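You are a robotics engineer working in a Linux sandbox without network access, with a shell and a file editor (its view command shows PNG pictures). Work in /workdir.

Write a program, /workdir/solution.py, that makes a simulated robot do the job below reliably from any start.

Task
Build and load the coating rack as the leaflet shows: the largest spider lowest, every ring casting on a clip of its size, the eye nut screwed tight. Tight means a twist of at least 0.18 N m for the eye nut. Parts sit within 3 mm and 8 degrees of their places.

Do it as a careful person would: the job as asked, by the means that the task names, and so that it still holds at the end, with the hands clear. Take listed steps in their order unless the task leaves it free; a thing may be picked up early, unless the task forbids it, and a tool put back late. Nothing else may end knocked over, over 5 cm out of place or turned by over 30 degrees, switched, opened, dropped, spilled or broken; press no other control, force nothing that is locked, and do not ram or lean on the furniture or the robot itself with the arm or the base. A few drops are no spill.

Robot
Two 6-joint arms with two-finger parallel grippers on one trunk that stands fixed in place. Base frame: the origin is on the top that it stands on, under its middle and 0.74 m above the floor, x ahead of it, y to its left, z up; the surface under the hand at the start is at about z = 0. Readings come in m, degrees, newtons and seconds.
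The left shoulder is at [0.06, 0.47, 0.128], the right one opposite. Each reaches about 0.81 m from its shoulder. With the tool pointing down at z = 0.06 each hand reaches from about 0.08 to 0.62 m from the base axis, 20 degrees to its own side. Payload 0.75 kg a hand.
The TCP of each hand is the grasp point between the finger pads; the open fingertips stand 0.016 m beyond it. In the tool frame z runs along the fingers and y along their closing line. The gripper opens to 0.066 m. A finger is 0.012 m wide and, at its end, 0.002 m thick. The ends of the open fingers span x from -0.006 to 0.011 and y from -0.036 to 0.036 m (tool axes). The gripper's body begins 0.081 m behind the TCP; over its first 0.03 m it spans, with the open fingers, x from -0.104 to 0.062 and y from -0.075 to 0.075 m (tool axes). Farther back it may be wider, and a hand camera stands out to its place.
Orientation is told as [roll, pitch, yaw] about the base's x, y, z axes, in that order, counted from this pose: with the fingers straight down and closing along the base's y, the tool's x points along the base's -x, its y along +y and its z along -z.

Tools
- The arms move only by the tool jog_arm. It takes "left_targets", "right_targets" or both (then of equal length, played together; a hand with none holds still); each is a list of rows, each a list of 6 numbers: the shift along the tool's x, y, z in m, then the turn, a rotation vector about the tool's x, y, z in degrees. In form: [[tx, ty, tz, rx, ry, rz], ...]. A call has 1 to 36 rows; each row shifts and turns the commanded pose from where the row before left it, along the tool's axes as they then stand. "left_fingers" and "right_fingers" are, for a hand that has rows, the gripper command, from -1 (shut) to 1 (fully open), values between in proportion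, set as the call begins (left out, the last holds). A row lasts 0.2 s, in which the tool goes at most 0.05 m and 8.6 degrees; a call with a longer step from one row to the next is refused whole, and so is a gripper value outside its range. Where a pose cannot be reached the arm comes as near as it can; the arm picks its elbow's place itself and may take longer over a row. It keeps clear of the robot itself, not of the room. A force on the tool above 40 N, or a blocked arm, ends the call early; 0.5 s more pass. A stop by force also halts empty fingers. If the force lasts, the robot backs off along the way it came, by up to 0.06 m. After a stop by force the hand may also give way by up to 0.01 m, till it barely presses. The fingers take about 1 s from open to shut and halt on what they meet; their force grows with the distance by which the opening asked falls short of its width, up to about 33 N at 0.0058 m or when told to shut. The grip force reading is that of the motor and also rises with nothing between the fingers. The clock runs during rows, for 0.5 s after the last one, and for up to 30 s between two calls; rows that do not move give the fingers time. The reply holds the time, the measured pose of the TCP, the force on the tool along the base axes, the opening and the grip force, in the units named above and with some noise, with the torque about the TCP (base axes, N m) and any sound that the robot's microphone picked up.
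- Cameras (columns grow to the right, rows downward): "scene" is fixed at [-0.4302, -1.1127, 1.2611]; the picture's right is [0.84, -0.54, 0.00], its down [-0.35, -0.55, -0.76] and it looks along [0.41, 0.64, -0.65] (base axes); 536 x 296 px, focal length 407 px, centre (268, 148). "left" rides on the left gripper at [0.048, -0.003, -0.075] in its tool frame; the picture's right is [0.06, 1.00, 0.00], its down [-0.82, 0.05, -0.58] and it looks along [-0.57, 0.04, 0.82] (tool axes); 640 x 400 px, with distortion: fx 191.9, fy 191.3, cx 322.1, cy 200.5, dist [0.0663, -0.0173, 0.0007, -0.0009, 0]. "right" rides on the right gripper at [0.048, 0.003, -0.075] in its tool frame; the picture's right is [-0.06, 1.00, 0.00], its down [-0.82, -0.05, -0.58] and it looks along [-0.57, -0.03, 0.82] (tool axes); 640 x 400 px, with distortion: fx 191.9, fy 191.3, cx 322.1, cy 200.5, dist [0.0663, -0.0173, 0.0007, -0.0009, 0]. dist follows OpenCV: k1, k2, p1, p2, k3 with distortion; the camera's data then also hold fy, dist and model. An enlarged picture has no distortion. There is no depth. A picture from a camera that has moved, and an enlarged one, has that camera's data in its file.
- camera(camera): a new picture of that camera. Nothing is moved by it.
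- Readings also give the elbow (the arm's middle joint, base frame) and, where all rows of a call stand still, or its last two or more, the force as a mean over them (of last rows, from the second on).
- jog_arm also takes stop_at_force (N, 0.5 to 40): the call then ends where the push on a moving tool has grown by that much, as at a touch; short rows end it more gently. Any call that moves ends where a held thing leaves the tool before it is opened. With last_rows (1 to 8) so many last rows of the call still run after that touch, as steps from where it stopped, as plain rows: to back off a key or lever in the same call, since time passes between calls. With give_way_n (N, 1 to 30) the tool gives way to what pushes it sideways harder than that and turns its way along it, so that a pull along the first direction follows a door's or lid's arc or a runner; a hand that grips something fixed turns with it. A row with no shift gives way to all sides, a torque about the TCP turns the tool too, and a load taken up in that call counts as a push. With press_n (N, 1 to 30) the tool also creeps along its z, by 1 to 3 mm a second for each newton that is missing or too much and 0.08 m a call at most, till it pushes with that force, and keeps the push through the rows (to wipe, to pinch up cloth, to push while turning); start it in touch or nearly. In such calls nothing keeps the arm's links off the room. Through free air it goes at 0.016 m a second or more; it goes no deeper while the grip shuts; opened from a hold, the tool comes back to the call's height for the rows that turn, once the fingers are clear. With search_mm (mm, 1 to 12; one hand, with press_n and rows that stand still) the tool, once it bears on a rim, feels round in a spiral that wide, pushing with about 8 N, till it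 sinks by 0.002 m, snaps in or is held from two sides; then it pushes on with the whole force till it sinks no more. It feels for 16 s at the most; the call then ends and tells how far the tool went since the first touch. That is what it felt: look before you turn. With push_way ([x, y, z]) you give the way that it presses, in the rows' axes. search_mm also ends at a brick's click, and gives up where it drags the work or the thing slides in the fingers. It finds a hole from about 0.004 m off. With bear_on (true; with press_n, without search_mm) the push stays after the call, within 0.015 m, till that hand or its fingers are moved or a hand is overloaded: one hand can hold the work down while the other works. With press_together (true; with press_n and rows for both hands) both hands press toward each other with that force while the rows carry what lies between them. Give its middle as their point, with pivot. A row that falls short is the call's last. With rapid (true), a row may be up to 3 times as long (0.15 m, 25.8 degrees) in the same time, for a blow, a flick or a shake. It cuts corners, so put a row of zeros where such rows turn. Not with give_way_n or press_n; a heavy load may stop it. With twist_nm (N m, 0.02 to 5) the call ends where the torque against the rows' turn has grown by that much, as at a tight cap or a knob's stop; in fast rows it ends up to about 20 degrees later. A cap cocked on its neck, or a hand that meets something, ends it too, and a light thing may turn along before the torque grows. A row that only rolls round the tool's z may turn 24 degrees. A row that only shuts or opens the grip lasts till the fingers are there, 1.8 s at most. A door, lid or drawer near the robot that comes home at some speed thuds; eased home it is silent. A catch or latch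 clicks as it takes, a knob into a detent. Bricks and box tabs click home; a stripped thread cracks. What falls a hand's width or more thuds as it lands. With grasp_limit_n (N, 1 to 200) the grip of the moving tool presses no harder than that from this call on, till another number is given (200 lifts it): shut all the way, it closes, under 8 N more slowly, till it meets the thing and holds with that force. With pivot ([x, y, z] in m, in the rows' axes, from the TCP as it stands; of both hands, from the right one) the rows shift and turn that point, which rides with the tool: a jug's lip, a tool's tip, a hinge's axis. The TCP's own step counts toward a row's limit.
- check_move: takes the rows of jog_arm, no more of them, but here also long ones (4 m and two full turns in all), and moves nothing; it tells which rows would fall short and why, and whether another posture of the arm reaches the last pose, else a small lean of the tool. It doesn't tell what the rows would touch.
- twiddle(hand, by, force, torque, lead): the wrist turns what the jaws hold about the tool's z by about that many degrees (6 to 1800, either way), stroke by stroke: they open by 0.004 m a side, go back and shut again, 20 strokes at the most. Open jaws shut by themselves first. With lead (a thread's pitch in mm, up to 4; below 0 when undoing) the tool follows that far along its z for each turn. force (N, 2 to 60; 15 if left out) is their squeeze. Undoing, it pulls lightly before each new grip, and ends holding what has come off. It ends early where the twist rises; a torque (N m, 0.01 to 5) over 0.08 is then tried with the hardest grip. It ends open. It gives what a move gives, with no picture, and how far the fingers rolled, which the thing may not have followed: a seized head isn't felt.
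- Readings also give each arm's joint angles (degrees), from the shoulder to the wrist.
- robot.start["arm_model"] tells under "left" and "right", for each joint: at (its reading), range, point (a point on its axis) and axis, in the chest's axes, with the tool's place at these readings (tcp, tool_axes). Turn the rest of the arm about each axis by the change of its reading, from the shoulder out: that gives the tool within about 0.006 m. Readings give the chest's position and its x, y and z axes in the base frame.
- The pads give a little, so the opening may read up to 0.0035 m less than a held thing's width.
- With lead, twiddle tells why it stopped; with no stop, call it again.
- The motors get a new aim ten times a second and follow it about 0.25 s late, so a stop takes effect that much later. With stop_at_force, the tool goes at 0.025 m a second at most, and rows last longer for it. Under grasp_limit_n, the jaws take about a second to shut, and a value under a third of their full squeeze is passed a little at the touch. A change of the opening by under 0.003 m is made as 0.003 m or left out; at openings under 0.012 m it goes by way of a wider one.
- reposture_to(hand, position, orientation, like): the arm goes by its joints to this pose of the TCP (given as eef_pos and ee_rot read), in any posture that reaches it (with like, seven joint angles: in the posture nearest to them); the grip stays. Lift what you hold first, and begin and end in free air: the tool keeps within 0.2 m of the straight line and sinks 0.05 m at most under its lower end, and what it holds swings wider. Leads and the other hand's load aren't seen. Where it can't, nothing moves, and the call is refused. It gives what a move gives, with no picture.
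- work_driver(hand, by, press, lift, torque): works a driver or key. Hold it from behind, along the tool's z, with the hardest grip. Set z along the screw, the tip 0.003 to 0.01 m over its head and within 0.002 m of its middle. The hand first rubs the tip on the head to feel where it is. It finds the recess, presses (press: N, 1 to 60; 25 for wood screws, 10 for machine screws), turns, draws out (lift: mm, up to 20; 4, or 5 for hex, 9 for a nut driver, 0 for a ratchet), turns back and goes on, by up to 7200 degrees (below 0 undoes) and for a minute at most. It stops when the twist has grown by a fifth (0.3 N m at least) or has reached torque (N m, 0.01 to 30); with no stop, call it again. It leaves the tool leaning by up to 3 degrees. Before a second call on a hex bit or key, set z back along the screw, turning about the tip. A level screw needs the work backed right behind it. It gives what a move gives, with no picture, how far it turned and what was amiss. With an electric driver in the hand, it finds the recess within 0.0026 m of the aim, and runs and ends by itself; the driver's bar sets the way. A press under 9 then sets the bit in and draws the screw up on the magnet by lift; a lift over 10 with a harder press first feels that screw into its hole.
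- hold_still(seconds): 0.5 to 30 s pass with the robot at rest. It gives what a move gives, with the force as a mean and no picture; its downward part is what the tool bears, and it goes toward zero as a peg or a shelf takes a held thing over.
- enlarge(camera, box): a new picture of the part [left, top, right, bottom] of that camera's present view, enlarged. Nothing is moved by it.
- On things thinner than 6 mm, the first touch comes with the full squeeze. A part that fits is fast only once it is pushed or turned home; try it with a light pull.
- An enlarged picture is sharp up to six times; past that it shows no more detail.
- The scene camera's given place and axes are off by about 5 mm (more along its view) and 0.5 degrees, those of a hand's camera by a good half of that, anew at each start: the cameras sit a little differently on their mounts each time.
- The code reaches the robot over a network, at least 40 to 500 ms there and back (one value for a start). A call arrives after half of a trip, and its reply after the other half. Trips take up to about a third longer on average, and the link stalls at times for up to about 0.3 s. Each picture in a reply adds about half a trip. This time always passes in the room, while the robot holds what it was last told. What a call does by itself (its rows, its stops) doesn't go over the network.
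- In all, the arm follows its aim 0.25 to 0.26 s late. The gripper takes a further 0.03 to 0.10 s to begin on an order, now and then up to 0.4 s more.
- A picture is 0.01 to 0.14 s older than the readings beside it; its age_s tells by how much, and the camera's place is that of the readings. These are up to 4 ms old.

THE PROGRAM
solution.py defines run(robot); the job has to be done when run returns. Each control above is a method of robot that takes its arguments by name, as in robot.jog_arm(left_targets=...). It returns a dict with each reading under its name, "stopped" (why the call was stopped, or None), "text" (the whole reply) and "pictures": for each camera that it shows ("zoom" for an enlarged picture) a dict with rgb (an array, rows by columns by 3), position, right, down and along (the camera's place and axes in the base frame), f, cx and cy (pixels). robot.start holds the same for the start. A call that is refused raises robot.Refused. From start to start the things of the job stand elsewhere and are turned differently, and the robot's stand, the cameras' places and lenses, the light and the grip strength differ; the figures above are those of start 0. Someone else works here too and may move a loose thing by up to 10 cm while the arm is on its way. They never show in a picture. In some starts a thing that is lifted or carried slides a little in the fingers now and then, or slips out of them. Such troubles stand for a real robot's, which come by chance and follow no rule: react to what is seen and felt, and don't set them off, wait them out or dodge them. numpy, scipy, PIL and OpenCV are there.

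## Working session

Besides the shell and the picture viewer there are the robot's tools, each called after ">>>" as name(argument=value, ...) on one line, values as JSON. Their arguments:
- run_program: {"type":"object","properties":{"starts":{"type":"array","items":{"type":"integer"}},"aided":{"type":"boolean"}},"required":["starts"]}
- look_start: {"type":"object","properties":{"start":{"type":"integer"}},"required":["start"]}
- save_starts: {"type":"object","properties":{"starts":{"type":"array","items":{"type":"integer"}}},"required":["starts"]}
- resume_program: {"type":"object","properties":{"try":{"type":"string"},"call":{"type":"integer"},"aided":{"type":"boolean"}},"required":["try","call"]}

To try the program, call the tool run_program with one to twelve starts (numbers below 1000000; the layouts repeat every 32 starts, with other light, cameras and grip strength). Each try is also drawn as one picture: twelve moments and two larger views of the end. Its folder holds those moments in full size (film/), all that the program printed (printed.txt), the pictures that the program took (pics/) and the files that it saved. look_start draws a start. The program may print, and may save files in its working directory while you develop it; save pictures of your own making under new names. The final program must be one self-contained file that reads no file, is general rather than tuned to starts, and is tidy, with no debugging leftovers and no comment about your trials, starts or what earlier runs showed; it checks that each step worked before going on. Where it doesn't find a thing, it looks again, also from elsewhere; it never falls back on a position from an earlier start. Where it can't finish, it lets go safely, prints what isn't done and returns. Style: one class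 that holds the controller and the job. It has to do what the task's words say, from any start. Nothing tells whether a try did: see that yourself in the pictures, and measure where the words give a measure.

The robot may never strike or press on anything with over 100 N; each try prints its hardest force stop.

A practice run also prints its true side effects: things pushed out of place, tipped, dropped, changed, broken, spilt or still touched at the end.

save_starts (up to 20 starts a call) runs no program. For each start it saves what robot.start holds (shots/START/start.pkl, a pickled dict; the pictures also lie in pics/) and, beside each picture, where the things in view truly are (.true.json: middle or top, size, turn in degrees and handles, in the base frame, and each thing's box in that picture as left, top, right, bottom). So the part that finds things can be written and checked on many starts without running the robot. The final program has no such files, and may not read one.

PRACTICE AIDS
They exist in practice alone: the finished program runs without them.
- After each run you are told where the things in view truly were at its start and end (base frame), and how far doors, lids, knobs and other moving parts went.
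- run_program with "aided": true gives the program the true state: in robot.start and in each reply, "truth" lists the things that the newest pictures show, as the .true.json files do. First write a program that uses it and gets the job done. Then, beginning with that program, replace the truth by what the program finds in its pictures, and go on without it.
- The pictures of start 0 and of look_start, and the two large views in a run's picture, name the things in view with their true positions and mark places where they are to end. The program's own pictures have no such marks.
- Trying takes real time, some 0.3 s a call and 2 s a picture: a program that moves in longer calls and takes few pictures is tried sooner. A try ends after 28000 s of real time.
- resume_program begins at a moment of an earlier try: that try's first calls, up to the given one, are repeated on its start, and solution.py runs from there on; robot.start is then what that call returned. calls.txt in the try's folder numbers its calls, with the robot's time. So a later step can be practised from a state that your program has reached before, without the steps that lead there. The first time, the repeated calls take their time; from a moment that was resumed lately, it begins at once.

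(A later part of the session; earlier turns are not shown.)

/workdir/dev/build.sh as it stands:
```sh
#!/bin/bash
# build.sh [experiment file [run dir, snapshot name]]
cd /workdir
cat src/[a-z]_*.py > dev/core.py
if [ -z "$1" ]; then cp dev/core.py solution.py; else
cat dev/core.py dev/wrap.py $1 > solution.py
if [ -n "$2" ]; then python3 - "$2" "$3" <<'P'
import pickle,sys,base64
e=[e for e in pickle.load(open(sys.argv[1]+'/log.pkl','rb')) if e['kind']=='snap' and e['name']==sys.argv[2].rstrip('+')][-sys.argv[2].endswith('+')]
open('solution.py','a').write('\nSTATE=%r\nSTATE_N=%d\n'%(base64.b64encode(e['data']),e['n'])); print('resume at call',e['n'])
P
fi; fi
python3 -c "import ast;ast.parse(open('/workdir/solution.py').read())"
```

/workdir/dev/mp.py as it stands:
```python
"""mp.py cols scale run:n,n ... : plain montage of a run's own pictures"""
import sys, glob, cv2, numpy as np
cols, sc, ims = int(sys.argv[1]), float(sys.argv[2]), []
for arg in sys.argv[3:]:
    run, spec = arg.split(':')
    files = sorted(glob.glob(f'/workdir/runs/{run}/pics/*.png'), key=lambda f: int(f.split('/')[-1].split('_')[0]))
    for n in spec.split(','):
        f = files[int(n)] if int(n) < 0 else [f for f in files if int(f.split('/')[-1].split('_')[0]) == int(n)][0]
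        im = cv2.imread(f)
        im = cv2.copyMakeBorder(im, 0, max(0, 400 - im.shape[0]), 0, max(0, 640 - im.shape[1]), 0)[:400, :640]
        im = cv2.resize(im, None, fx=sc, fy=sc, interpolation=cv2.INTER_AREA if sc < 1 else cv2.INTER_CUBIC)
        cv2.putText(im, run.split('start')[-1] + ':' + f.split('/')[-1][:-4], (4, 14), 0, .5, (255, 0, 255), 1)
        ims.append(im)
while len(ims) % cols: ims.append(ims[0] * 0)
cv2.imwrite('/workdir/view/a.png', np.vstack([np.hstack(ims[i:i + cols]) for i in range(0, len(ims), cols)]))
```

View /workdir/view/f1.png

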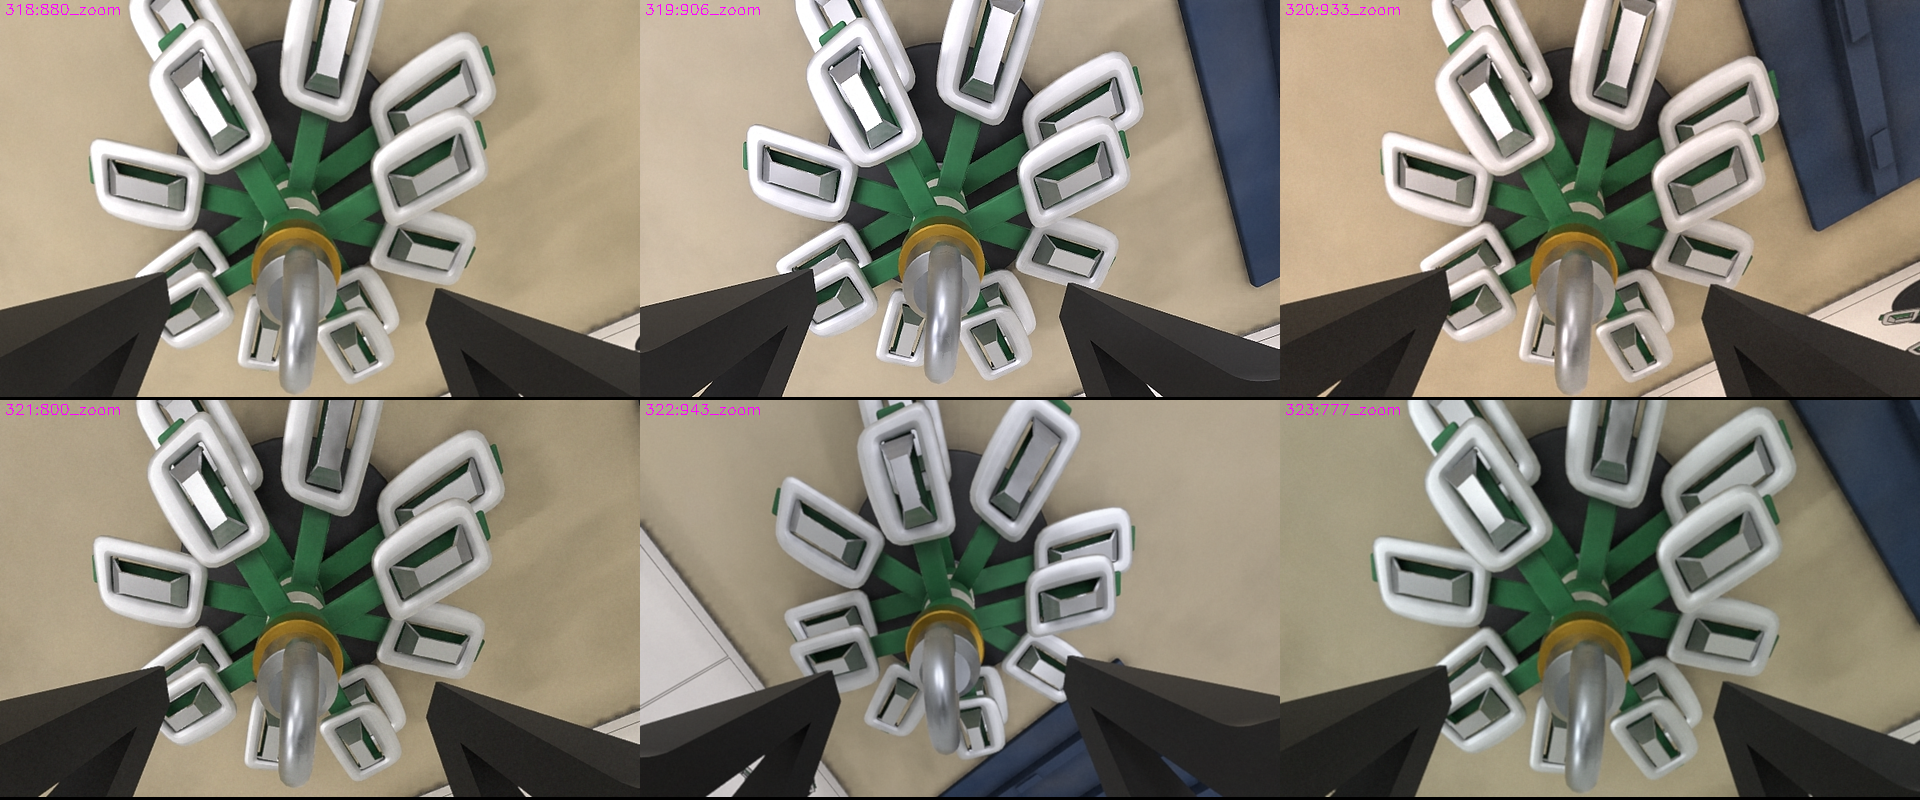

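View /workdir/view/f2.png

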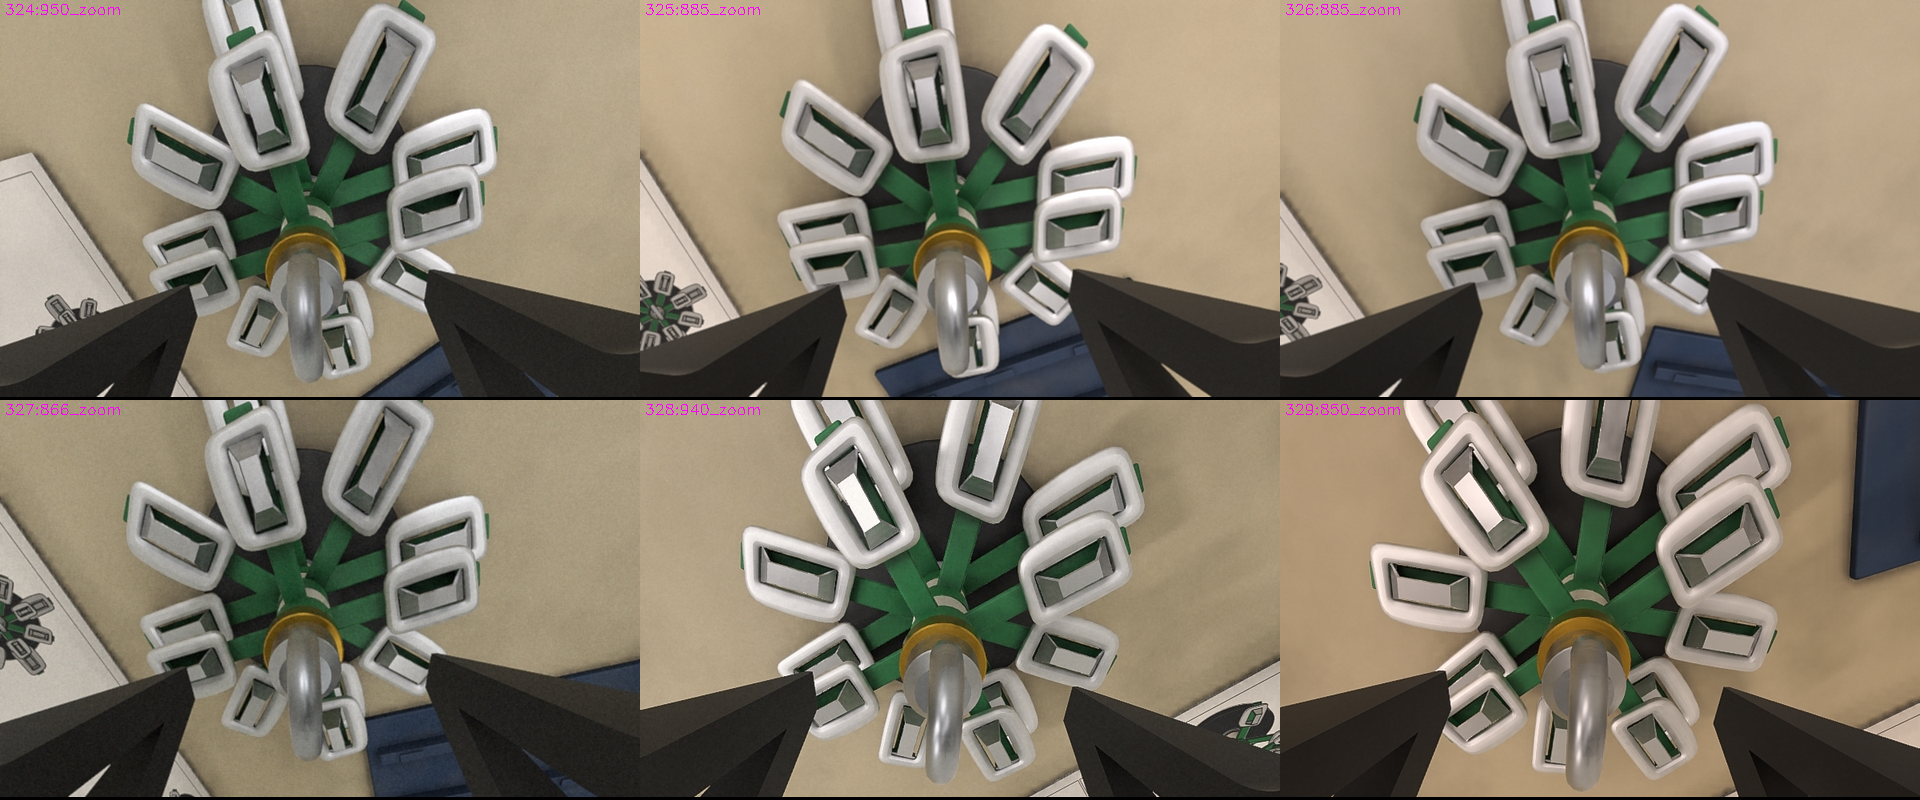

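```bash
cd /workdir/runs; head -c 1500 060_start324/calls.txt; echo; grep -n -i -E "stop|block|reach|thud|refus" 060_start324/calls.txt | cut -c1-400 | head -20; for s in 318 319 320 321 322 323 325 326 327 328 329; do echo == $s; grep -n -i -E "stopp|block|reach|thud|refus|crack" 060_start$s/calls.txt | cut -c1-260 | head -6; done
```

```text
1 0.8 s reposture_to
2 3.0 s jog_arm
3 6.6 s jog_arm
4 7.5 s reposture_to
5 9.8 s jog_arm
6 13.6 s jog_arm
7 17.3 s jog_arm
8 18.9 s jog_arm
9 19.0 s enlarge
10 20.7 s jog_arm
11 20.8 s enlarge
12 25.4 s jog_arm
13 25.5 s camera
14 25.7 s enlarge
15 25.9 s enlarge
16 29.9 s jog_arm
17 30.0 s enlarge
18 37.8 s jog_arm
19 37.9 s enlarge
20 42.9 s jog_arm
21 43.0 s enlarge
22 47.6 s jog_arm
23 47.7 s enlarge
24 55.7 s jog_arm
25 58.9 s jog_arm
26 59.0 s enlarge
27 63.8 s jog_arm
28 63.9 s enlarge
29 69.1 s jog_arm
30 69.2 s enlarge
31 72.2 s jog_arm
32 72.3 s enlarge
33 76.7 s jog_arm
34 76.8 s enlarge
35 80.5 s jog_arm
36 82.1 s jog_arm
37 82.2 s enlarge
38 83.9 s jog_arm
39 84.0 s enlarge
40 92.0 s jog_arm
41 93.2 s jog_arm
42 97.7 s jog_arm
43 97.8 s camera
44 98.0 s enlarge
45 98.2 s enlarge
46 103.5 s jog_arm
47 103.6 s enlarge
48 107.1 s jog_arm
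49 107.2 s enlarge
50 111.3 s jog_arm
51 111.4 s enlarge
52 118.9 s jog_arm
53 119.0 s enlarge
54 123.7 s jog_arm
55 123.8 s enlarge
56 129.1 s jog_arm
57 129.2 s enlarge
58 135.1 s jog_arm
59 135.2 s enlarge
60 140.3 s jog_arm
61 140.4 s enlarge
62 146.3 s jog_arm
63 146.5 s enlarge
64 151.9 s jog_arm
65 152.0 s camera
66 152.4 s enlarge
67 152.9 s enlarge
68 153.6 s enlarge
69 154.2 s enlarge
70 154.8 s enlarge
71 155.4 s enlarge
72 156.1 s enlarge
73 156.7 s enlarge
74 157.3 s enlarge
75 157.9 s enlarge
76 158.5 s enlarge
77 159.1 s enlarge
78 164.5 s jog_arm
79 169.1 s jog_arm
80 169.2 s camera
81 173.6 s jog_arm
82 173.9 s enl
== 318
== 319
== 320
== 321
== 322
== 323
== 325
== 326
== 327
== 328
== 329
```

View /workdir/runs/060_start324/film.png

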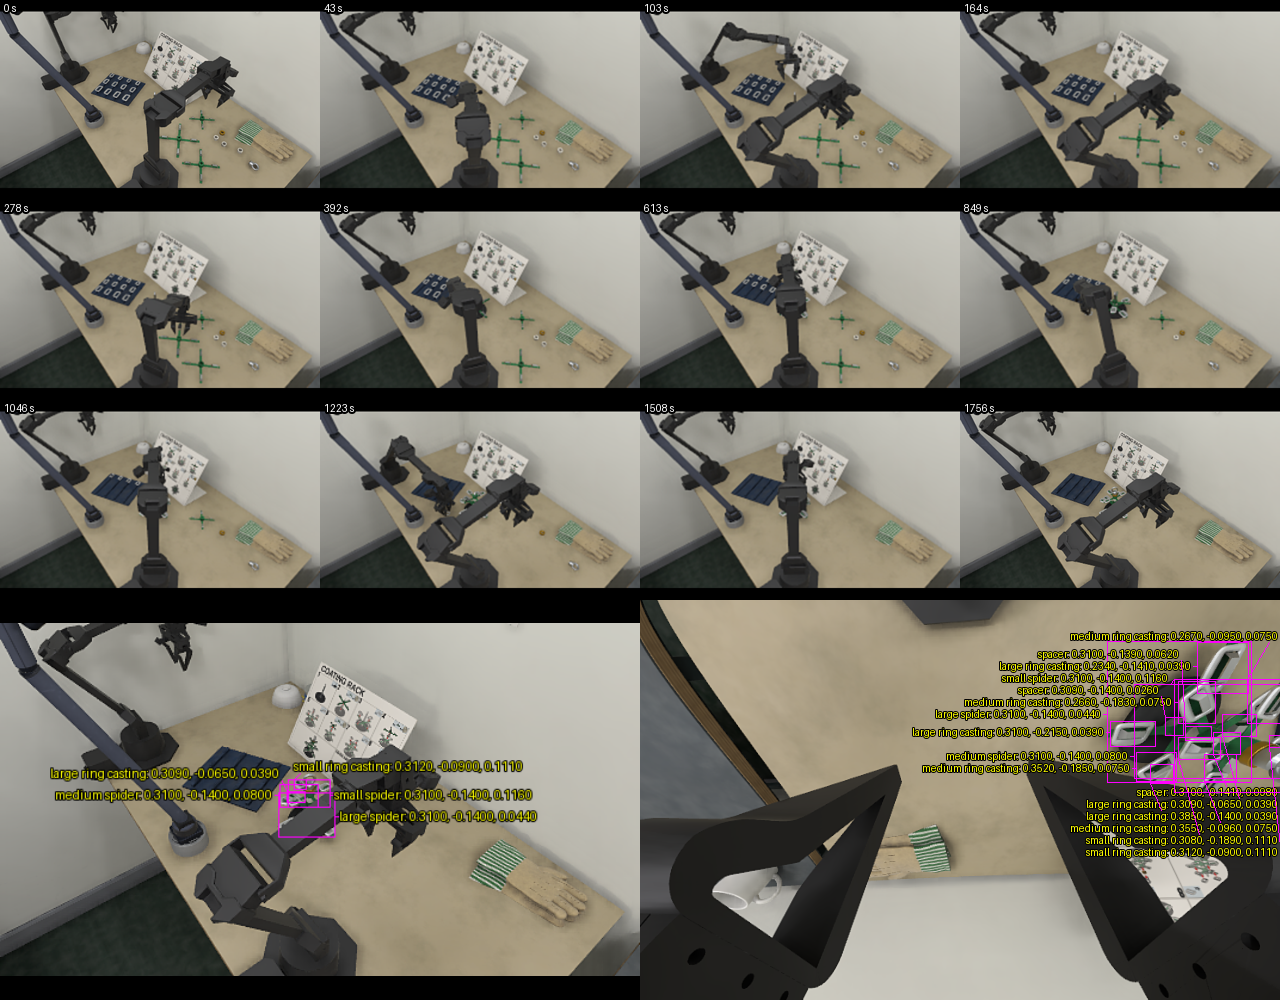

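```bash
cd /workdir; cp solution.py dev/final2_solution.py; md5sum solution.py; cat dev/full.py; cat dev/wrap.py; cat dev/c.py; dev/build.sh /workdir/dev/full.py
```

```text
b489b5cfec9cf6c602af7effe0487138  solution.py
def experiment(b): b.run()


# ---- development wrapper
import pickle, time, traceback, base64, zlib
np.set_printoptions(precision=1,suppress=True,linewidth=170)
class Spy:
    def __init__(s,robot): s.r=robot; s.log=[]; s.n=0; s.start=robot.start; s.Refused=robot.Refused; s.truth=robot.start.get('truth')
    def __getattr__(s,name):
        f=getattr(s.r,name)
        def g(**kw):
            s.n+=1; r=f(**kw); s.truth=r.get('truth') or s.truth
            if name not in ('camera','enlarge'):
                s.log.append(dict(kind='call',n=s.n,name=name,kw=kw,r={k:v for k,v in r.items() if k not in('pictures','truth')}))
                if 'out of reach' in r['text']: print('  #',s.n,[l[50:160] for l in r['text'].split('\n') if 'out of reach' in l])
                if r.get('stopped') or 'icrophone' in r['text'] or 'sound' in r['text']: print('  #',s.n,name,'STOPPED' if r.get('stopped') else '',r.get('stopped'),[l for l in r['text'].split('\n') if 'sound' in l or 'icrophone' in l])
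            return r
        return g
def tw(T): return to_twist(T)*[1e3,1e3,1e3,57.3,57.3,57.3]
class Dev(RackBuilder):
    def photograph(s,hand,*a,**k):
        p=super().photograph(hand,*a,**k); p['n']=s.robot.n
        s.robot.log.append(dict(kind='pic',n=p['n'],pic={k:v for k,v in p.items() if k not in('image','rgb')},jpg=cv2.imencode('.jpg',p['rgb'],[1,97,cv2.IMWRITE_JPEG_SAMPLING_FACTOR,cv2.IMWRITE_JPEG_SAMPLING_FACTOR_444])[1],cam=s.camera(p),truth=s.robot.truth)); return p
    def measure(s,picture,thing,*a,**k):
        before=s.pose_of(thing); f=super().measure(picture,thing,*a,**k)
        s.robot.log.append(dict(kind='fit',n=picture['n'],what=thing.kind,before=before,pose=f.pose,share=f.share,count=f.count,uv=(f.outline.uv*(max(1,picture["f"]*NUT_PIXEL/norm(s.camera(picture)[:3,3]-f.pose[:3,3])) if thing.kind in NUTS else 1)).astype("f2") if f.count else None,good=f.good if f.count else None))
        return f
    def settle(s,hand,goal,*a,**k):
        n=s.robot.n; ok=super().settle(hand,goal,*a,**k)
        s.robot.log.append(dict(kind='settle',n=s.robot.n,calls=s.robot.n-n,ok=ok,err=tw(inv(goal)@s.tool(hand)))); return ok
    def plan(s,*a,**k):
        w=super().plan(*a,**k)
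        if w is None: return w
        P=w.goal.pose@w.grasp.pose
        s.note('plan',thing=w.thing.kind,hand=w.hand,cost=w.cost,tilt=np.arccos(min(1,-P[2,2]))/DEG,at=w.thing.pose,goal=w.goal)
        print('%s%s '%(''.join(x[0] for x in w.thing.kind.split()).upper(),('' if w.goal.seat is not None else '>')+('e' if 'ring' in w.thing.kind and 42<=w.index<60 else 'w' if 'ring' in w.thing.kind and w.index>=60 else '')),end='')
        return w
    def way_aside(s,things):
        w=super().way_aside(things)
        if w: s.note('plan',thing=w.thing.kind,hand=w.hand,cost=w.cost,tilt=0,at=w.thing.pose,goal=w.goal); print('%d aside:%s '%(s.robot.n,w.thing.kind),end='')
        return w
    def note(s,what,**k): s.robot.log.append(dict(kind='note',n=s.robot.n,what=what,**k))
    def confirm(s,hand,thing,seen,others):
        s.note('confirm',thing=thing.kind,off=None if seen is None else tw(inv(thing.pose)@seen))
        if seen is None: print(' [%d unseen %s]'%(s.robot.n,thing.kind))
        super().confirm(hand,thing,seen,others)
    def check_grip(s,hand):
        t=s.held[hand]; g=t.grip; super().check_grip(hand); d=tw(t.grip@inv(g)); s.note('grip',thing=t.kind,off=d)
        if norm(d[:3])>5 or norm(d[3:])>9: print(' [%d grip %s]'%(s.robot.n,d))
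    def move_rack(s,mark,seen):
        a=s.stand.pose; super().move_rack(mark,seen); d=tw(inv(a)@s.stand.pose); s.note('rack',off=d)
        if norm(d[:3])>5 or abs(d[5])>3: print(' [%d rack %s]'%(s.robot.n,d))
    def identify_fallen(s,p,*a):
        r=super().identify_fallen(p,*a); t=r[1]
        s.note('fallen',thing=t.kind,share=r[0],pose=t.pose)
        return r
    def press_nut(s,hand,pose):
        z=super().press_nut(hand,pose); print('<%.1f %.0fN>'%((z-THREAD_START)/MM,s.reply[hand+'_wrist_force'][2]),end=''); return z
    def find_rack(s,hand): print(' [%d find rack]'%s.robot.n); super().find_rack(hand)
    def put_away(s,hand): print(' [%d put away]'%s.robot.n); super().put_away(hand)
    tq=[]
    def stroke(s,hand,running,step):
        s.tq=[]; r=super().stroke(hand,running,step); s.note('stroke',tq=s.tq)
        print('|',end='')
        if r or max(s.tq,default=0)>.15: print(' '.join('%.0f'%(x*100) for x in s.tq[-8:]),'base %.2f'%np.median(running))
        return r
    def roll(s,*a): r=super().roll(*a); s.tq.append(r); s.note('roll',F=s.reply[a[0]+'_wrist_force'],tq=r); return r
    def survey(s): super().survey(); s.snap('found')
    def install(s,kinds,*a):
        s.snap('%d'%sum(t.fitted for t in s.things)); return super().install(kinds,*a)
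    def snap(s,name):
        d={k:v for k,v in s.__dict__.items() if k not in('robot','reply','lens')}
        d['reply']={k:v for k,v in s.reply.items() if k not in('pictures','truth')}
        d['lens']={h:dict(p,rgb=None) for h,p in s.lens.items()}
        for _,_,_,f in s.sightings: f.outline=f.good=None
        sh=[t.shape for t in s.things]
        for t in s.things: t.shape=None
        s.robot.log.append(dict(kind='snap',n=s.robot.n,name=name,data=zlib.compress(pickle.dumps(d))))
        for t,x in zip(s.things,sh): t.shape=x
    def restore(s,data):
        s.__dict__.update(pickle.loads(zlib.decompress(base64.b64decode(data))))
        for t in s.things: t.shape=SHAPES[t.kind]
        for p in s.lens.values(): p['rgb']=np.zeros((400,640,3),'u1')
        s.__dict__.setdefault('nut_tight',False); s.__dict__.setdefault('failed_ways',[]); s.last_seen=list(np.reshape(s.last_seen,(-1,2)))
        if not hasattr(s,'reply'): s.reply=s.robot.r.start if 'left_eef_pos' in s.robot.r.start else s.robot.hold_still(seconds=.5)
    def show(s):
        for h in HANDS: e=s.errors[h]; print(h,'off',e[:6]/DEG,'sag',e[6:12],'mount',e[12:]*[1e3,1e3,1e3,57,57,57])
        print('; '.join('%s %s %.0f'%(t.kind,(s.middle(t)*1e3).round().astype(int),yaw_of(t.pose)/DEG) for t in s.things if 'ring' not in t.kind), ''.join(t.kind[0] for t in s.things if 'ring' in t.kind))
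def run(robot):
    t=time.process_time()
    if 'STATE' in globals():
        b=Dev.__new__(Dev); b.robot=Spy(robot); b.robot.n=STATE_N; b.restore(STATE)
    else: b=Dev(Spy(robot))
    try: experiment(b)
    except Exception: traceback.print_exc(file=__import__('sys').stdout)
    print('cpu',round(time.process_time()-t),'calls',b.robot.n)
    pickle.dump(b.robot.log,open('log.pkl','wb'))
"""c.py run a:b : the calls"""
from off import *
L=load(sys.argv[1]); a,b=map(int,sys.argv[2].split(':'))
for e in L:
    if not a<=e['n']<=b: continue
    if e['kind']=='call':
        h='left' if 'left_targets' in e['kw'] or e['kw'].get('hand')=='left' else 'right'; r=e['r']
        print(e['n'],e['name'][:3],h[0],len(e['kw'].get(h+'_targets',[])),{k:v for k,v in e['kw'].items() if 'targets' not in k and e['name']=='jog_arm'} or '','t%.0f'%r['time_s'],(np.array(r[h+'_eef_pos'])*1e3).round(1),r[h+'_ee_rot'],'F',r[h+'_wrist_force'],'T',r[h+'_torque'],'w',r[h+'_gripper_width'],r[h+'_finger_force'],(r['stopped'] or '')[:70])
    if e['kind']=='fit': print('    ',e['n'],e['what'],'%.2f'%e['share'],e['count'],'moved',tw(inv(e['before'])@e['pose']).round(1))
    if e['kind']=='settle': print('     settle',e['calls'],e['ok'],e['err'].round(1))
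```

>>> run_program(starts=[324,322,328], aided=true)

```text
start 324: the program ran to its end; ended at 1815 s after 950 calls; force stops 0; side effects: none; picture: runs/061_start324/film.png
truly, at the start (base frame, m): spacer middle [0.437, -0.488, 0.008], turned -90.0 degrees; large spider middle [0.285, -0.375, 0.01], turned -45.0 degrees; large ring casting middle [0.132, 0.214, 0.023], turned 28.0 degrees; large ring casting middle [0.163, 0.156, 0.023], turned 28.0 degrees; large ring casting middle [0.193, 0.097, 0.023], turned 28.0 degrees; large ring casting middle [0.224, 0.039, 0.023], turned 28.0 degrees; spacer middle [0.439, -0.538, 0.008], turned -79.0 degrees; medium spider middle [0.27, -0.545, 0.01], turned -45.0 degrees; medium ring casting middle [0.201, 0.25, 0.023], turned 28.0 degrees; medium ring casting middle [0.232, 0.192, 0.023], turned 28.0 degrees; medium ring casting middle [0.263, 0.133, 0.023], turned 28.0 degrees; medium ring casting middle [0.293, 0.075, 0.023], turned 28.0 degrees; spacer middle [0.472, -0.61, 0.008], turned 11.0 degrees; small spider middle [0.475, -0.352, 0.01], turned -43.0 degrees; small ring casting middle [0.292, 0.223, 0.023], turned 28.0 degrees; small ring casting middle [0.323, 0.165, 0.023], turned 28.0 degrees
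truly, at the end (base frame, m): spacer middle [0.311, -0.14, 0.062], turned 42.0 degrees; large spider middle [0.31, -0.14, 0.044], turned 89.0 degrees; large ring casting middle [0.309, -0.065, 0.039], turned 89.0 degrees; large ring casting middle [0.311, -0.215, 0.039], turned -91.0 degrees; large ring casting middle [0.386, -0.14, 0.039], turned -2.0 degrees; large ring casting middle [0.235, -0.141, 0.039], turned 179.0 degrees; spacer middle [0.31, -0.139, 0.026], turned -25.0 degrees; medium spider middle [0.31, -0.14, 0.08], turned 133.0 degrees; medium ring casting middle [0.266, -0.096, 0.075], turned 133.0 degrees; medium ring casting middle [0.353, -0.184, 0.075], turned -47.0 degrees; medium ring casting middle [0.354, -0.097, 0.075], turned 42.0 degrees; medium ring casting middle [0.266, -0.183, 0.075], turned -137.0 degrees; spacer middle [0.31, -0.14, 0.098], turned -46.0 degrees; small spider middle [0.31, -0.14, 0.116], turned -3.0 degrees; small ring casting middle [0.312, -0.089, 0.111], turned 86.0 degrees; small ring casting middle [0.308, -0.189, 0.111], turned -94.0 degrees
S   # 113 jog_arm STOPPED stopped in row 14 (right hand): the held thing left the tool; the commanded pose is now the measured one []
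Trying again: the right arm was stopped on its way.
 [113 put away]
S LS LR LR LR> LR LR> LR S Trying again: the spacer has shifted in the fingers.
 [323 put away]
S MS MR MR MR> MR MR> MR S   # 525 jog_arm STOPPED stopped in row 5 (right hand): the held thing left the tool; the commanded pose is now the measured one []
Trying again: the right arm was stopped on its way.
 [525 put away]
S SS SR SR SR> SR SR> SR  [710 find rack]
C LN> N <7.1 18N><-1.2 12N>||||||17 19 24 20 29 32 33 34 base 0.04
The rack is built and loaded, its eye nut tight.
cpu 137 calls 950

start 322: the program ran to its end; ended at 1846 s after 903 calls; force stops 0; side effects: none; picture: runs/061_start322/film.png
truly, at the start (base frame, m): spacer middle [0.437, -0.401, 0.008], turned -100.0 degrees; large spider middle [0.285, -0.275, 0.01], turned -45.0 degrees; large ring casting middle [0.15, 0.213, 0.023], turned 31.0 degrees; large ring casting middle [0.184, 0.156, 0.023], turned 31.0 degrees; large ring casting middle [0.218, 0.099, 0.023], turned 31.0 degrees; spacer middle [0.465, -0.447, 0.008], turned -64.0 degrees; medium spider middle [0.26, -0.487, 0.01], turned -59.0 degrees; medium ring casting middle [0.217, 0.253, 0.023], turned 31.0 degrees; medium ring casting middle [0.251, 0.196, 0.023], turned 31.0 degrees; medium ring casting middle [0.285, 0.139, 0.023], turned 31.0 degrees; spacer middle [0.427, -0.547, 0.008], turned -128.0 degrees; small spider middle [0.444, -0.255, 0.01], turned -45.0 degrees; small ring casting middle [0.241, 0.344, 0.023], turned 31.0 degrees; small ring casting middle [0.275, 0.287, 0.023], turned 31.0 degrees; small ring casting middle [0.31, 0.231, 0.023], turned 31.0 degrees; small ring casting middle [0.344, 0.174, 0.023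], turned 31.0 degrees
truly, at the end (base frame, m): spacer middle [0.31, -0.038, 0.062], turned -168.0 degrees; large spider middle [0.311, -0.038, 0.044], turned 88.0 degrees; large ring casting middle [0.386, -0.039, 0.039], turned -2.0 degrees; large ring casting middle [0.309, -0.113, 0.039], turned -92.0 degrees; large ring casting middle [0.235, -0.037, 0.039], turned 177.0 degrees; large ring casting middle [0.312, 0.037, 0.039], turned 88.0 degrees; spacer middle [0.31, -0.038, 0.098], turned 82.0 degrees; medium spider middle [0.31, -0.038, 0.08], turned 132.0 degrees; medium ring casting middle [0.268, 0.007, 0.075], turned 132.0 degrees; medium ring casting middle [0.355, 0.004, 0.075], turned 42.0 degrees; medium ring casting middle [0.353, -0.083, 0.075], turned -48.0 degrees; medium ring casting middle [0.266, -0.081, 0.075], turned -138.0 degrees; spacer middle [0.31, -0.039, 0.026], turned -84.0 degrees; small spider middle [0.31, -0.038, 0.116], turned -5.0 degrees; small ring casting middle [0.36, -0.041, 0.111], turned -4.0 degrees; small ring casting middle [0.307, -0.088, 0.111], turned -95.0 degrees
S LS LR LR LR> LR LR> LR S MS MR> MR MR> MR MR MR S SS SR SR SR SR C  [635 find rack]
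LN> Trying again: the fingers do not get down round the lying nut.
 [662 put away]
LN> Trying again: the fingers do not get down round the lying nut.
 [669 put away]
LN> LN> N <5.7 16N><-2.7 12N>||||||20 23 23 28 28 26 37 35 base 0.03
The rack is built and loaded, its eye nut tight.
cpu 127 calls 903

start 328: the program ran to its end; ended at 1510 s after 826 calls; force stops 0; side effects: none; picture: runs/061_start328/film.png
truly, at the start (base frame, m): spacer middle [0.579, -0.157, 0.008], turned -27.0 degrees; large spider middle [0.285, -0.075, 0.01], turned -45.0 degrees; large ring casting middle [0.217, 0.588, 0.023], turned 0.0 degrees; large ring casting middle [0.218, 0.522, 0.023], turned 0.0 degrees; large ring casting middle [0.218, 0.456, 0.023], turned 0.0 degrees; large ring casting middle [0.218, 0.39, 0.023], turned 0.0 degrees; spacer middle [0.333, -0.424, 0.008], turned -164.0 degrees; medium spider middle [0.23, -0.271, 0.01], turned -49.0 degrees; medium ring casting middle [0.295, 0.588, 0.023], turned 0.0 degrees; medium ring casting middle [0.296, 0.522, 0.023], turned 0.0 degrees; medium ring casting middle [0.296, 0.456, 0.023], turned 0.0 degrees; medium ring casting middle [0.296, 0.39, 0.023], turned 0.0 degrees; spacer middle [0.479, -0.312, 0.008], turned -78.0 degrees; small spider middle [0.445, -0.055, 0.01], turned -45.0 degrees; small ring casting middle [0.363, 0.588, 0.023], turned 0.0 degrees; small ring casting middle [0.364, 0.522, 0.023], turned 0.0 degrees
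truly, at the end (base frame, m): spacer middle [0.31, 0.16, 0.098], turned 92.0 degrees; large spider middle [0.31, 0.159, 0.044], turned -1.0 degrees; large ring casting middle [0.309, 0.235, 0.039], turned 89.0 degrees; large ring casting middle [0.235, 0.159, 0.039], turned 179.0 degrees; large ring casting middle [0.311, 0.084, 0.039], turned -91.0 degrees; large ring casting middle [0.385, 0.16, 0.039], turned 0.0 degrees; spacer middle [0.309, 0.16, 0.062], turned -166.0 degrees; medium spider middle [0.31, 0.159, 0.08], turned -47.0 degrees; medium ring casting middle [0.355, 0.203, 0.075], turned 43.0 degrees; medium ring casting middle [0.266, 0.115, 0.075], turned -137.0 degrees; medium ring casting middle [0.353, 0.116, 0.075], turned -47.0 degrees; medium ring casting middle [0.267, 0.203, 0.075], turned 133.0 degrees; spacer middle [0.31, 0.159, 0.026], turned -39.0 degrees; small spider middle [0.31, 0.16, 0.116], turned -3.0 degrees; small ring casting middle [0.361, 0.158, 0.111], turned -4.0 degrees; small ring casting middle [0.312, 0.21, 0.111], turned 87.0 degrees
S> S LS LR LR LR LR S> S MS> MS MR MR MR MR S> S SS SR SR SR SR C> C LN> N <6.4 19N><-1.9 12N>|||||||22 22 25 30 27 34 32 38 base 0.04
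The rack is built and loaded, its eye nut tight.
cpu 103 calls 826
```

```bash
cd /workdir; dev/build.sh; md5sum solution.py; cmp solution.py runs/060_start324/solution.py && echo same; for s in 324 322 328; do echo == $s; grep -n " camera" runs/060_start$s/calls.txt | cut -d: -f2 | tr '\n' ';'; echo; ls runs/060_start$s/pics | grep -v json | grep -v zoom | tr '\n' ' '; echo; done; cat dev/lastpics.py
```

```text
b489b5cfec9cf6c602af7effe0487138  solution.py
same
== 324
13 25.5 s camera;43 97.8 s camera;65 152.0 s camera;80 169.2 s camera;88 191.1 s camera;94 201.9 s camera;448 917.3 s camera;503 1007.2 s camera;
000_left.png 000_right.png 000_scene.png 017_right.png 056_left.png 084_left.png 100_right.png 110_right.png 117_right.png 497_left.png 554_right.png 
== 322
13 30.4 s camera;42 105.0 s camera;66 172.2 s camera;81 193.2 s camera;89 221.2 s camera;94 230.7 s camera;
000_left.png 000_right.png 000_scene.png 017_right.png 055_left.png 087_left.png 104_right.png 114_right.png 119_right.png 
== 328
13 24.5 s camera;42 87.2 s camera;45 90.7 s camera;69 150.8 s camera;83 162.1 s camera;94 194.2 s camera;103 202.7 s camera;162 350.8 s camera;
000_left.png 000_right.png 000_scene.png 017_right.png 054_left.png 058_left.png 088_left.png 103_left.png 117_right.png 126_right.png 194_right.png 
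import sys, json, glob, os, re
import numpy as np
run = sys.argv[1]
files = sorted(glob.glob(f'/workdir/runs/{run}/pics/*.json'), key=lambda f: int(os.path.basename(f).split('_')[0]))
a, b = (int(x) for x in sys.argv[2].split(':'))
for f in files:
    n = int(os.path.basename(f).split('_')[0])
    if not a <= n <= b: continue
    d = json.load(open(f))
    p, al = np.array(d['position']), np.array(d['along'])
    if 'cx' in d:
        from PIL import Image
        w, h = Image.open(f[:-5] + '.png').size
        ray = al + np.array(d['right']) * (w / 2 - d['cx']) / d['f'] + np.array(d['down']) * (h / 2 - d['cy']) / d['f']
    hit = p + ray * (0.04 - p[2]) / ray[2]
    print(os.path.basename(f), np.round(p, 3), np.round(hit[:2], 3), round(d['f']))
```

```bash
cd /workdir/dev; python mp.py 4 .7 060_start324:494,495,496,497,550,552,553,554 060_start328:191,192,193,194 ; cp ../view/a.png ../view/f3.png; python lastpics.py 060_start328 190:225
```

```text
194_right.json [ 0.215 -0.126  0.398] [ 0.509 -0.091] 192
195_zoom.json [ 0.215 -0.126  0.398] [ 0.291 -0.004] 722
199_zoom.json [0.26  0.066 0.128] [0.288 0.033] 304
202_zoom.json [0.262 0.067 0.104] [0.287 0.04 ] 279
209_zoom.json [0.262 0.067 0.125] [0.298 0.032] 272
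211_zoom.json [0.251 0.169 0.251] [0.372 0.175] 272
212_zoom.json [0.251 0.169 0.251] [0.301 0.154] 475Traceback (most recent call last):
  File "/workdir/dev/mp.py", line 8, in <module>
    f = files[int(n)] if int(n) < 0 else [f for f in files if int(f.split('/')[-1].split('_')[0]) == int(n)][0]
                                         ~~~~~~~~~~~~~~~~~~~~~~~~~~~~~~~~~~~~~~~~~~~~~~~~~~~~~~~~~~~~~~~~~~~^^^
IndexError: list index out of range
```

View /workdir/view/f3.png

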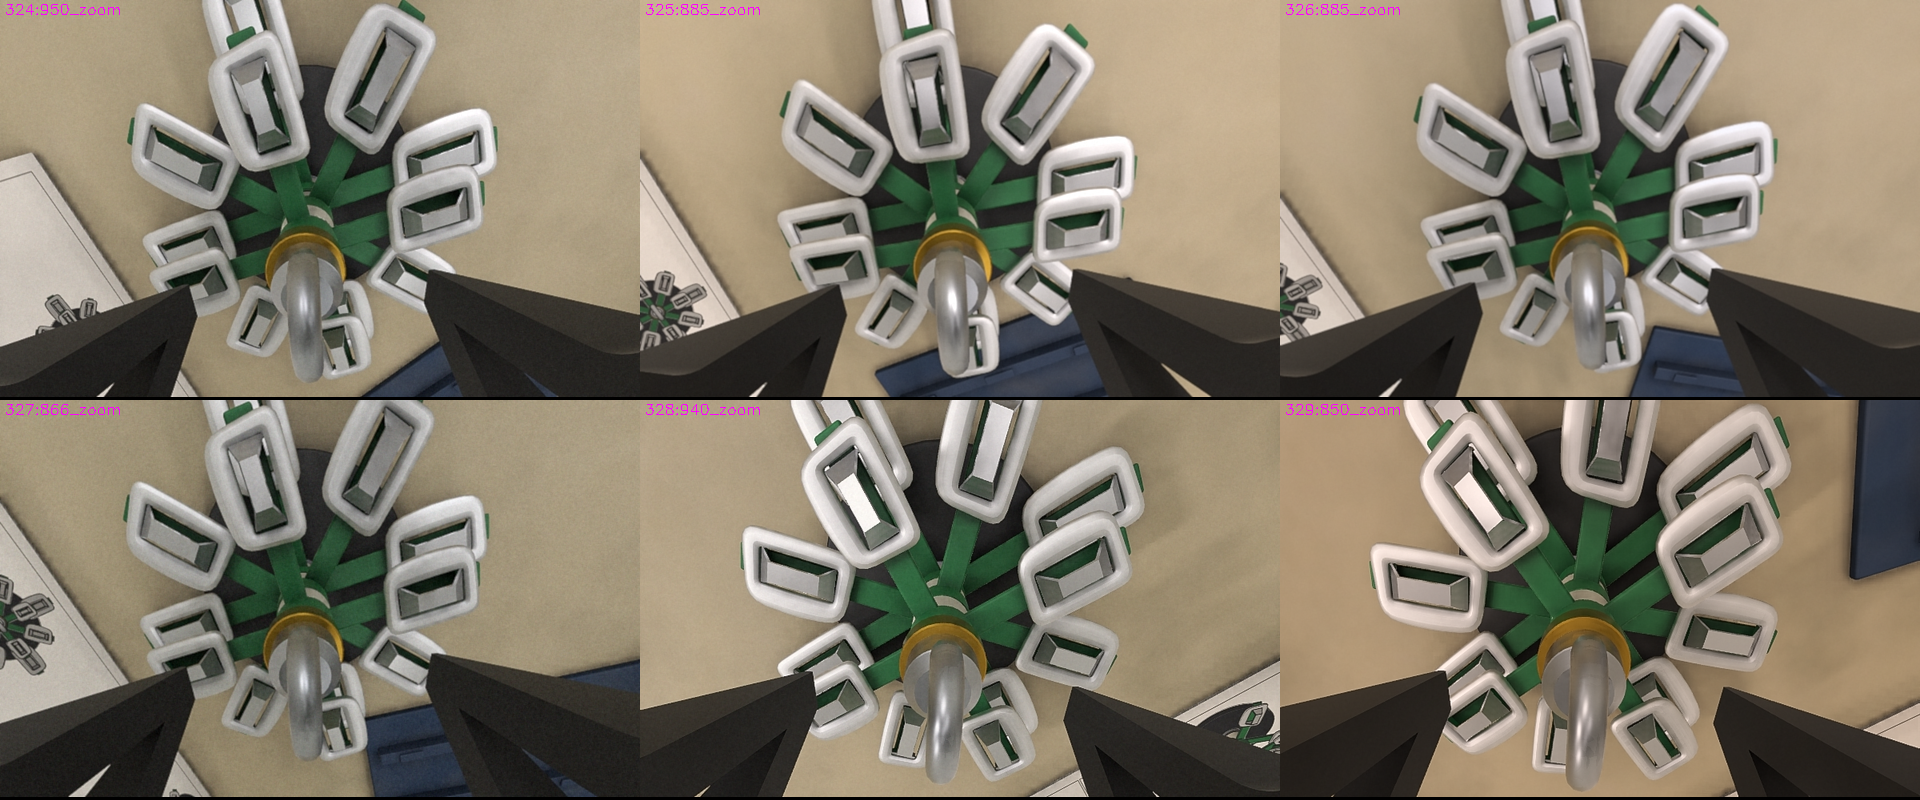

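```bash
cd /workdir/dev; python lastpics.py 060_start324 480:505; echo; python lastpics.py 060_start324 535:560; echo; python lastpics.py 060_start328 180:260
```

```text
481_zoom.json [0.175 0.234 0.15 ] [0.197 0.244] 802
484_zoom.json [0.176 0.233 0.127] [0.198 0.244] 692
489_zoom.json [0.176 0.236 0.149] [0.205 0.25 ] 667
497_left.json [0.199 0.163 0.396] [0.416 0.177] 192
498_zoom.json [0.199 0.164 0.396] [0.237 0.149] 382
499_zoom.json [0.199 0.164 0.396] [0.252 0.09 ] 1142
500_zoom.json [0.199 0.164 0.396] [0.327 0.162] 1126
501_zoom.json [0.199 0.164 0.396] [0.298 0.217] 1132
502_zoom.json [0.199 0.164 0.396] [0.267 0.272] 1133
503_zoom.json [0.199 0.164 0.396] [0.358 0.106] 1124

535_zoom.json [ 0.407 -0.479  0.136] [ 0.43  -0.484] 1050
538_zoom.json [ 0.407 -0.483  0.114] [ 0.429 -0.487] 899
546_zoom.json [ 0.406 -0.483  0.138] [ 0.438 -0.489] 899
554_right.json [ 0.337 -0.466  0.401] [ 0.611 -0.505] 192
555_zoom.json [ 0.337 -0.466  0.401] [ 0.436 -0.504] 1137
558_zoom.json [ 0.465 -0.47   0.136] [ 0.45  -0.491] 1049

186_zoom.json [ 0.294 -0.081  0.146] [ 0.288 -0.077] 257
187_zoom.json [ 0.294 -0.081  0.146] [ 0.275 -0.069] 208
194_right.json [ 0.215 -0.126  0.398] [ 0.509 -0.091] 192
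195_zoom.json [ 0.215 -0.126  0.398] [ 0.291 -0.004] 722
199_zoom.json [0.26  0.066 0.128] [0.288 0.033] 304
202_zoom.json [0.262 0.067 0.104] [0.287 0.04 ] 279
209_zoom.json [0.262 0.067 0.125] [0.298 0.032] 272
211_zoom.json [0.251 0.169 0.251] [0.372 0.175] 272
212_zoom.json [0.251 0.169 0.251] [0.301 0.154] 475
231_zoom.json [ 0.15  -0.023  0.141] [ 0.161 -0.007] 268
233_zoom.json [ 0.15  -0.022  0.12 ] [ 0.161 -0.006] 248
242_zoom.json [ 0.151 -0.021  0.142] [0.166 0.001] 243
245_zoom.json [0.333 0.154 0.266] [0.27 0.15] 242
246_zoom.json [0.333 0.154 0.266] [0.314 0.148] 612
259_zoom.json [0.338 0.164 0.266] [0.329 0.156] 366
```

```bash
cd /workdir/dev; python mp.py 4 .72 060_start324:489,497,498,546,554,555 060_start328:186,195,209,211,212,231; cp ../view/a.png ../view/f3.png
```

```text
(no output)
```

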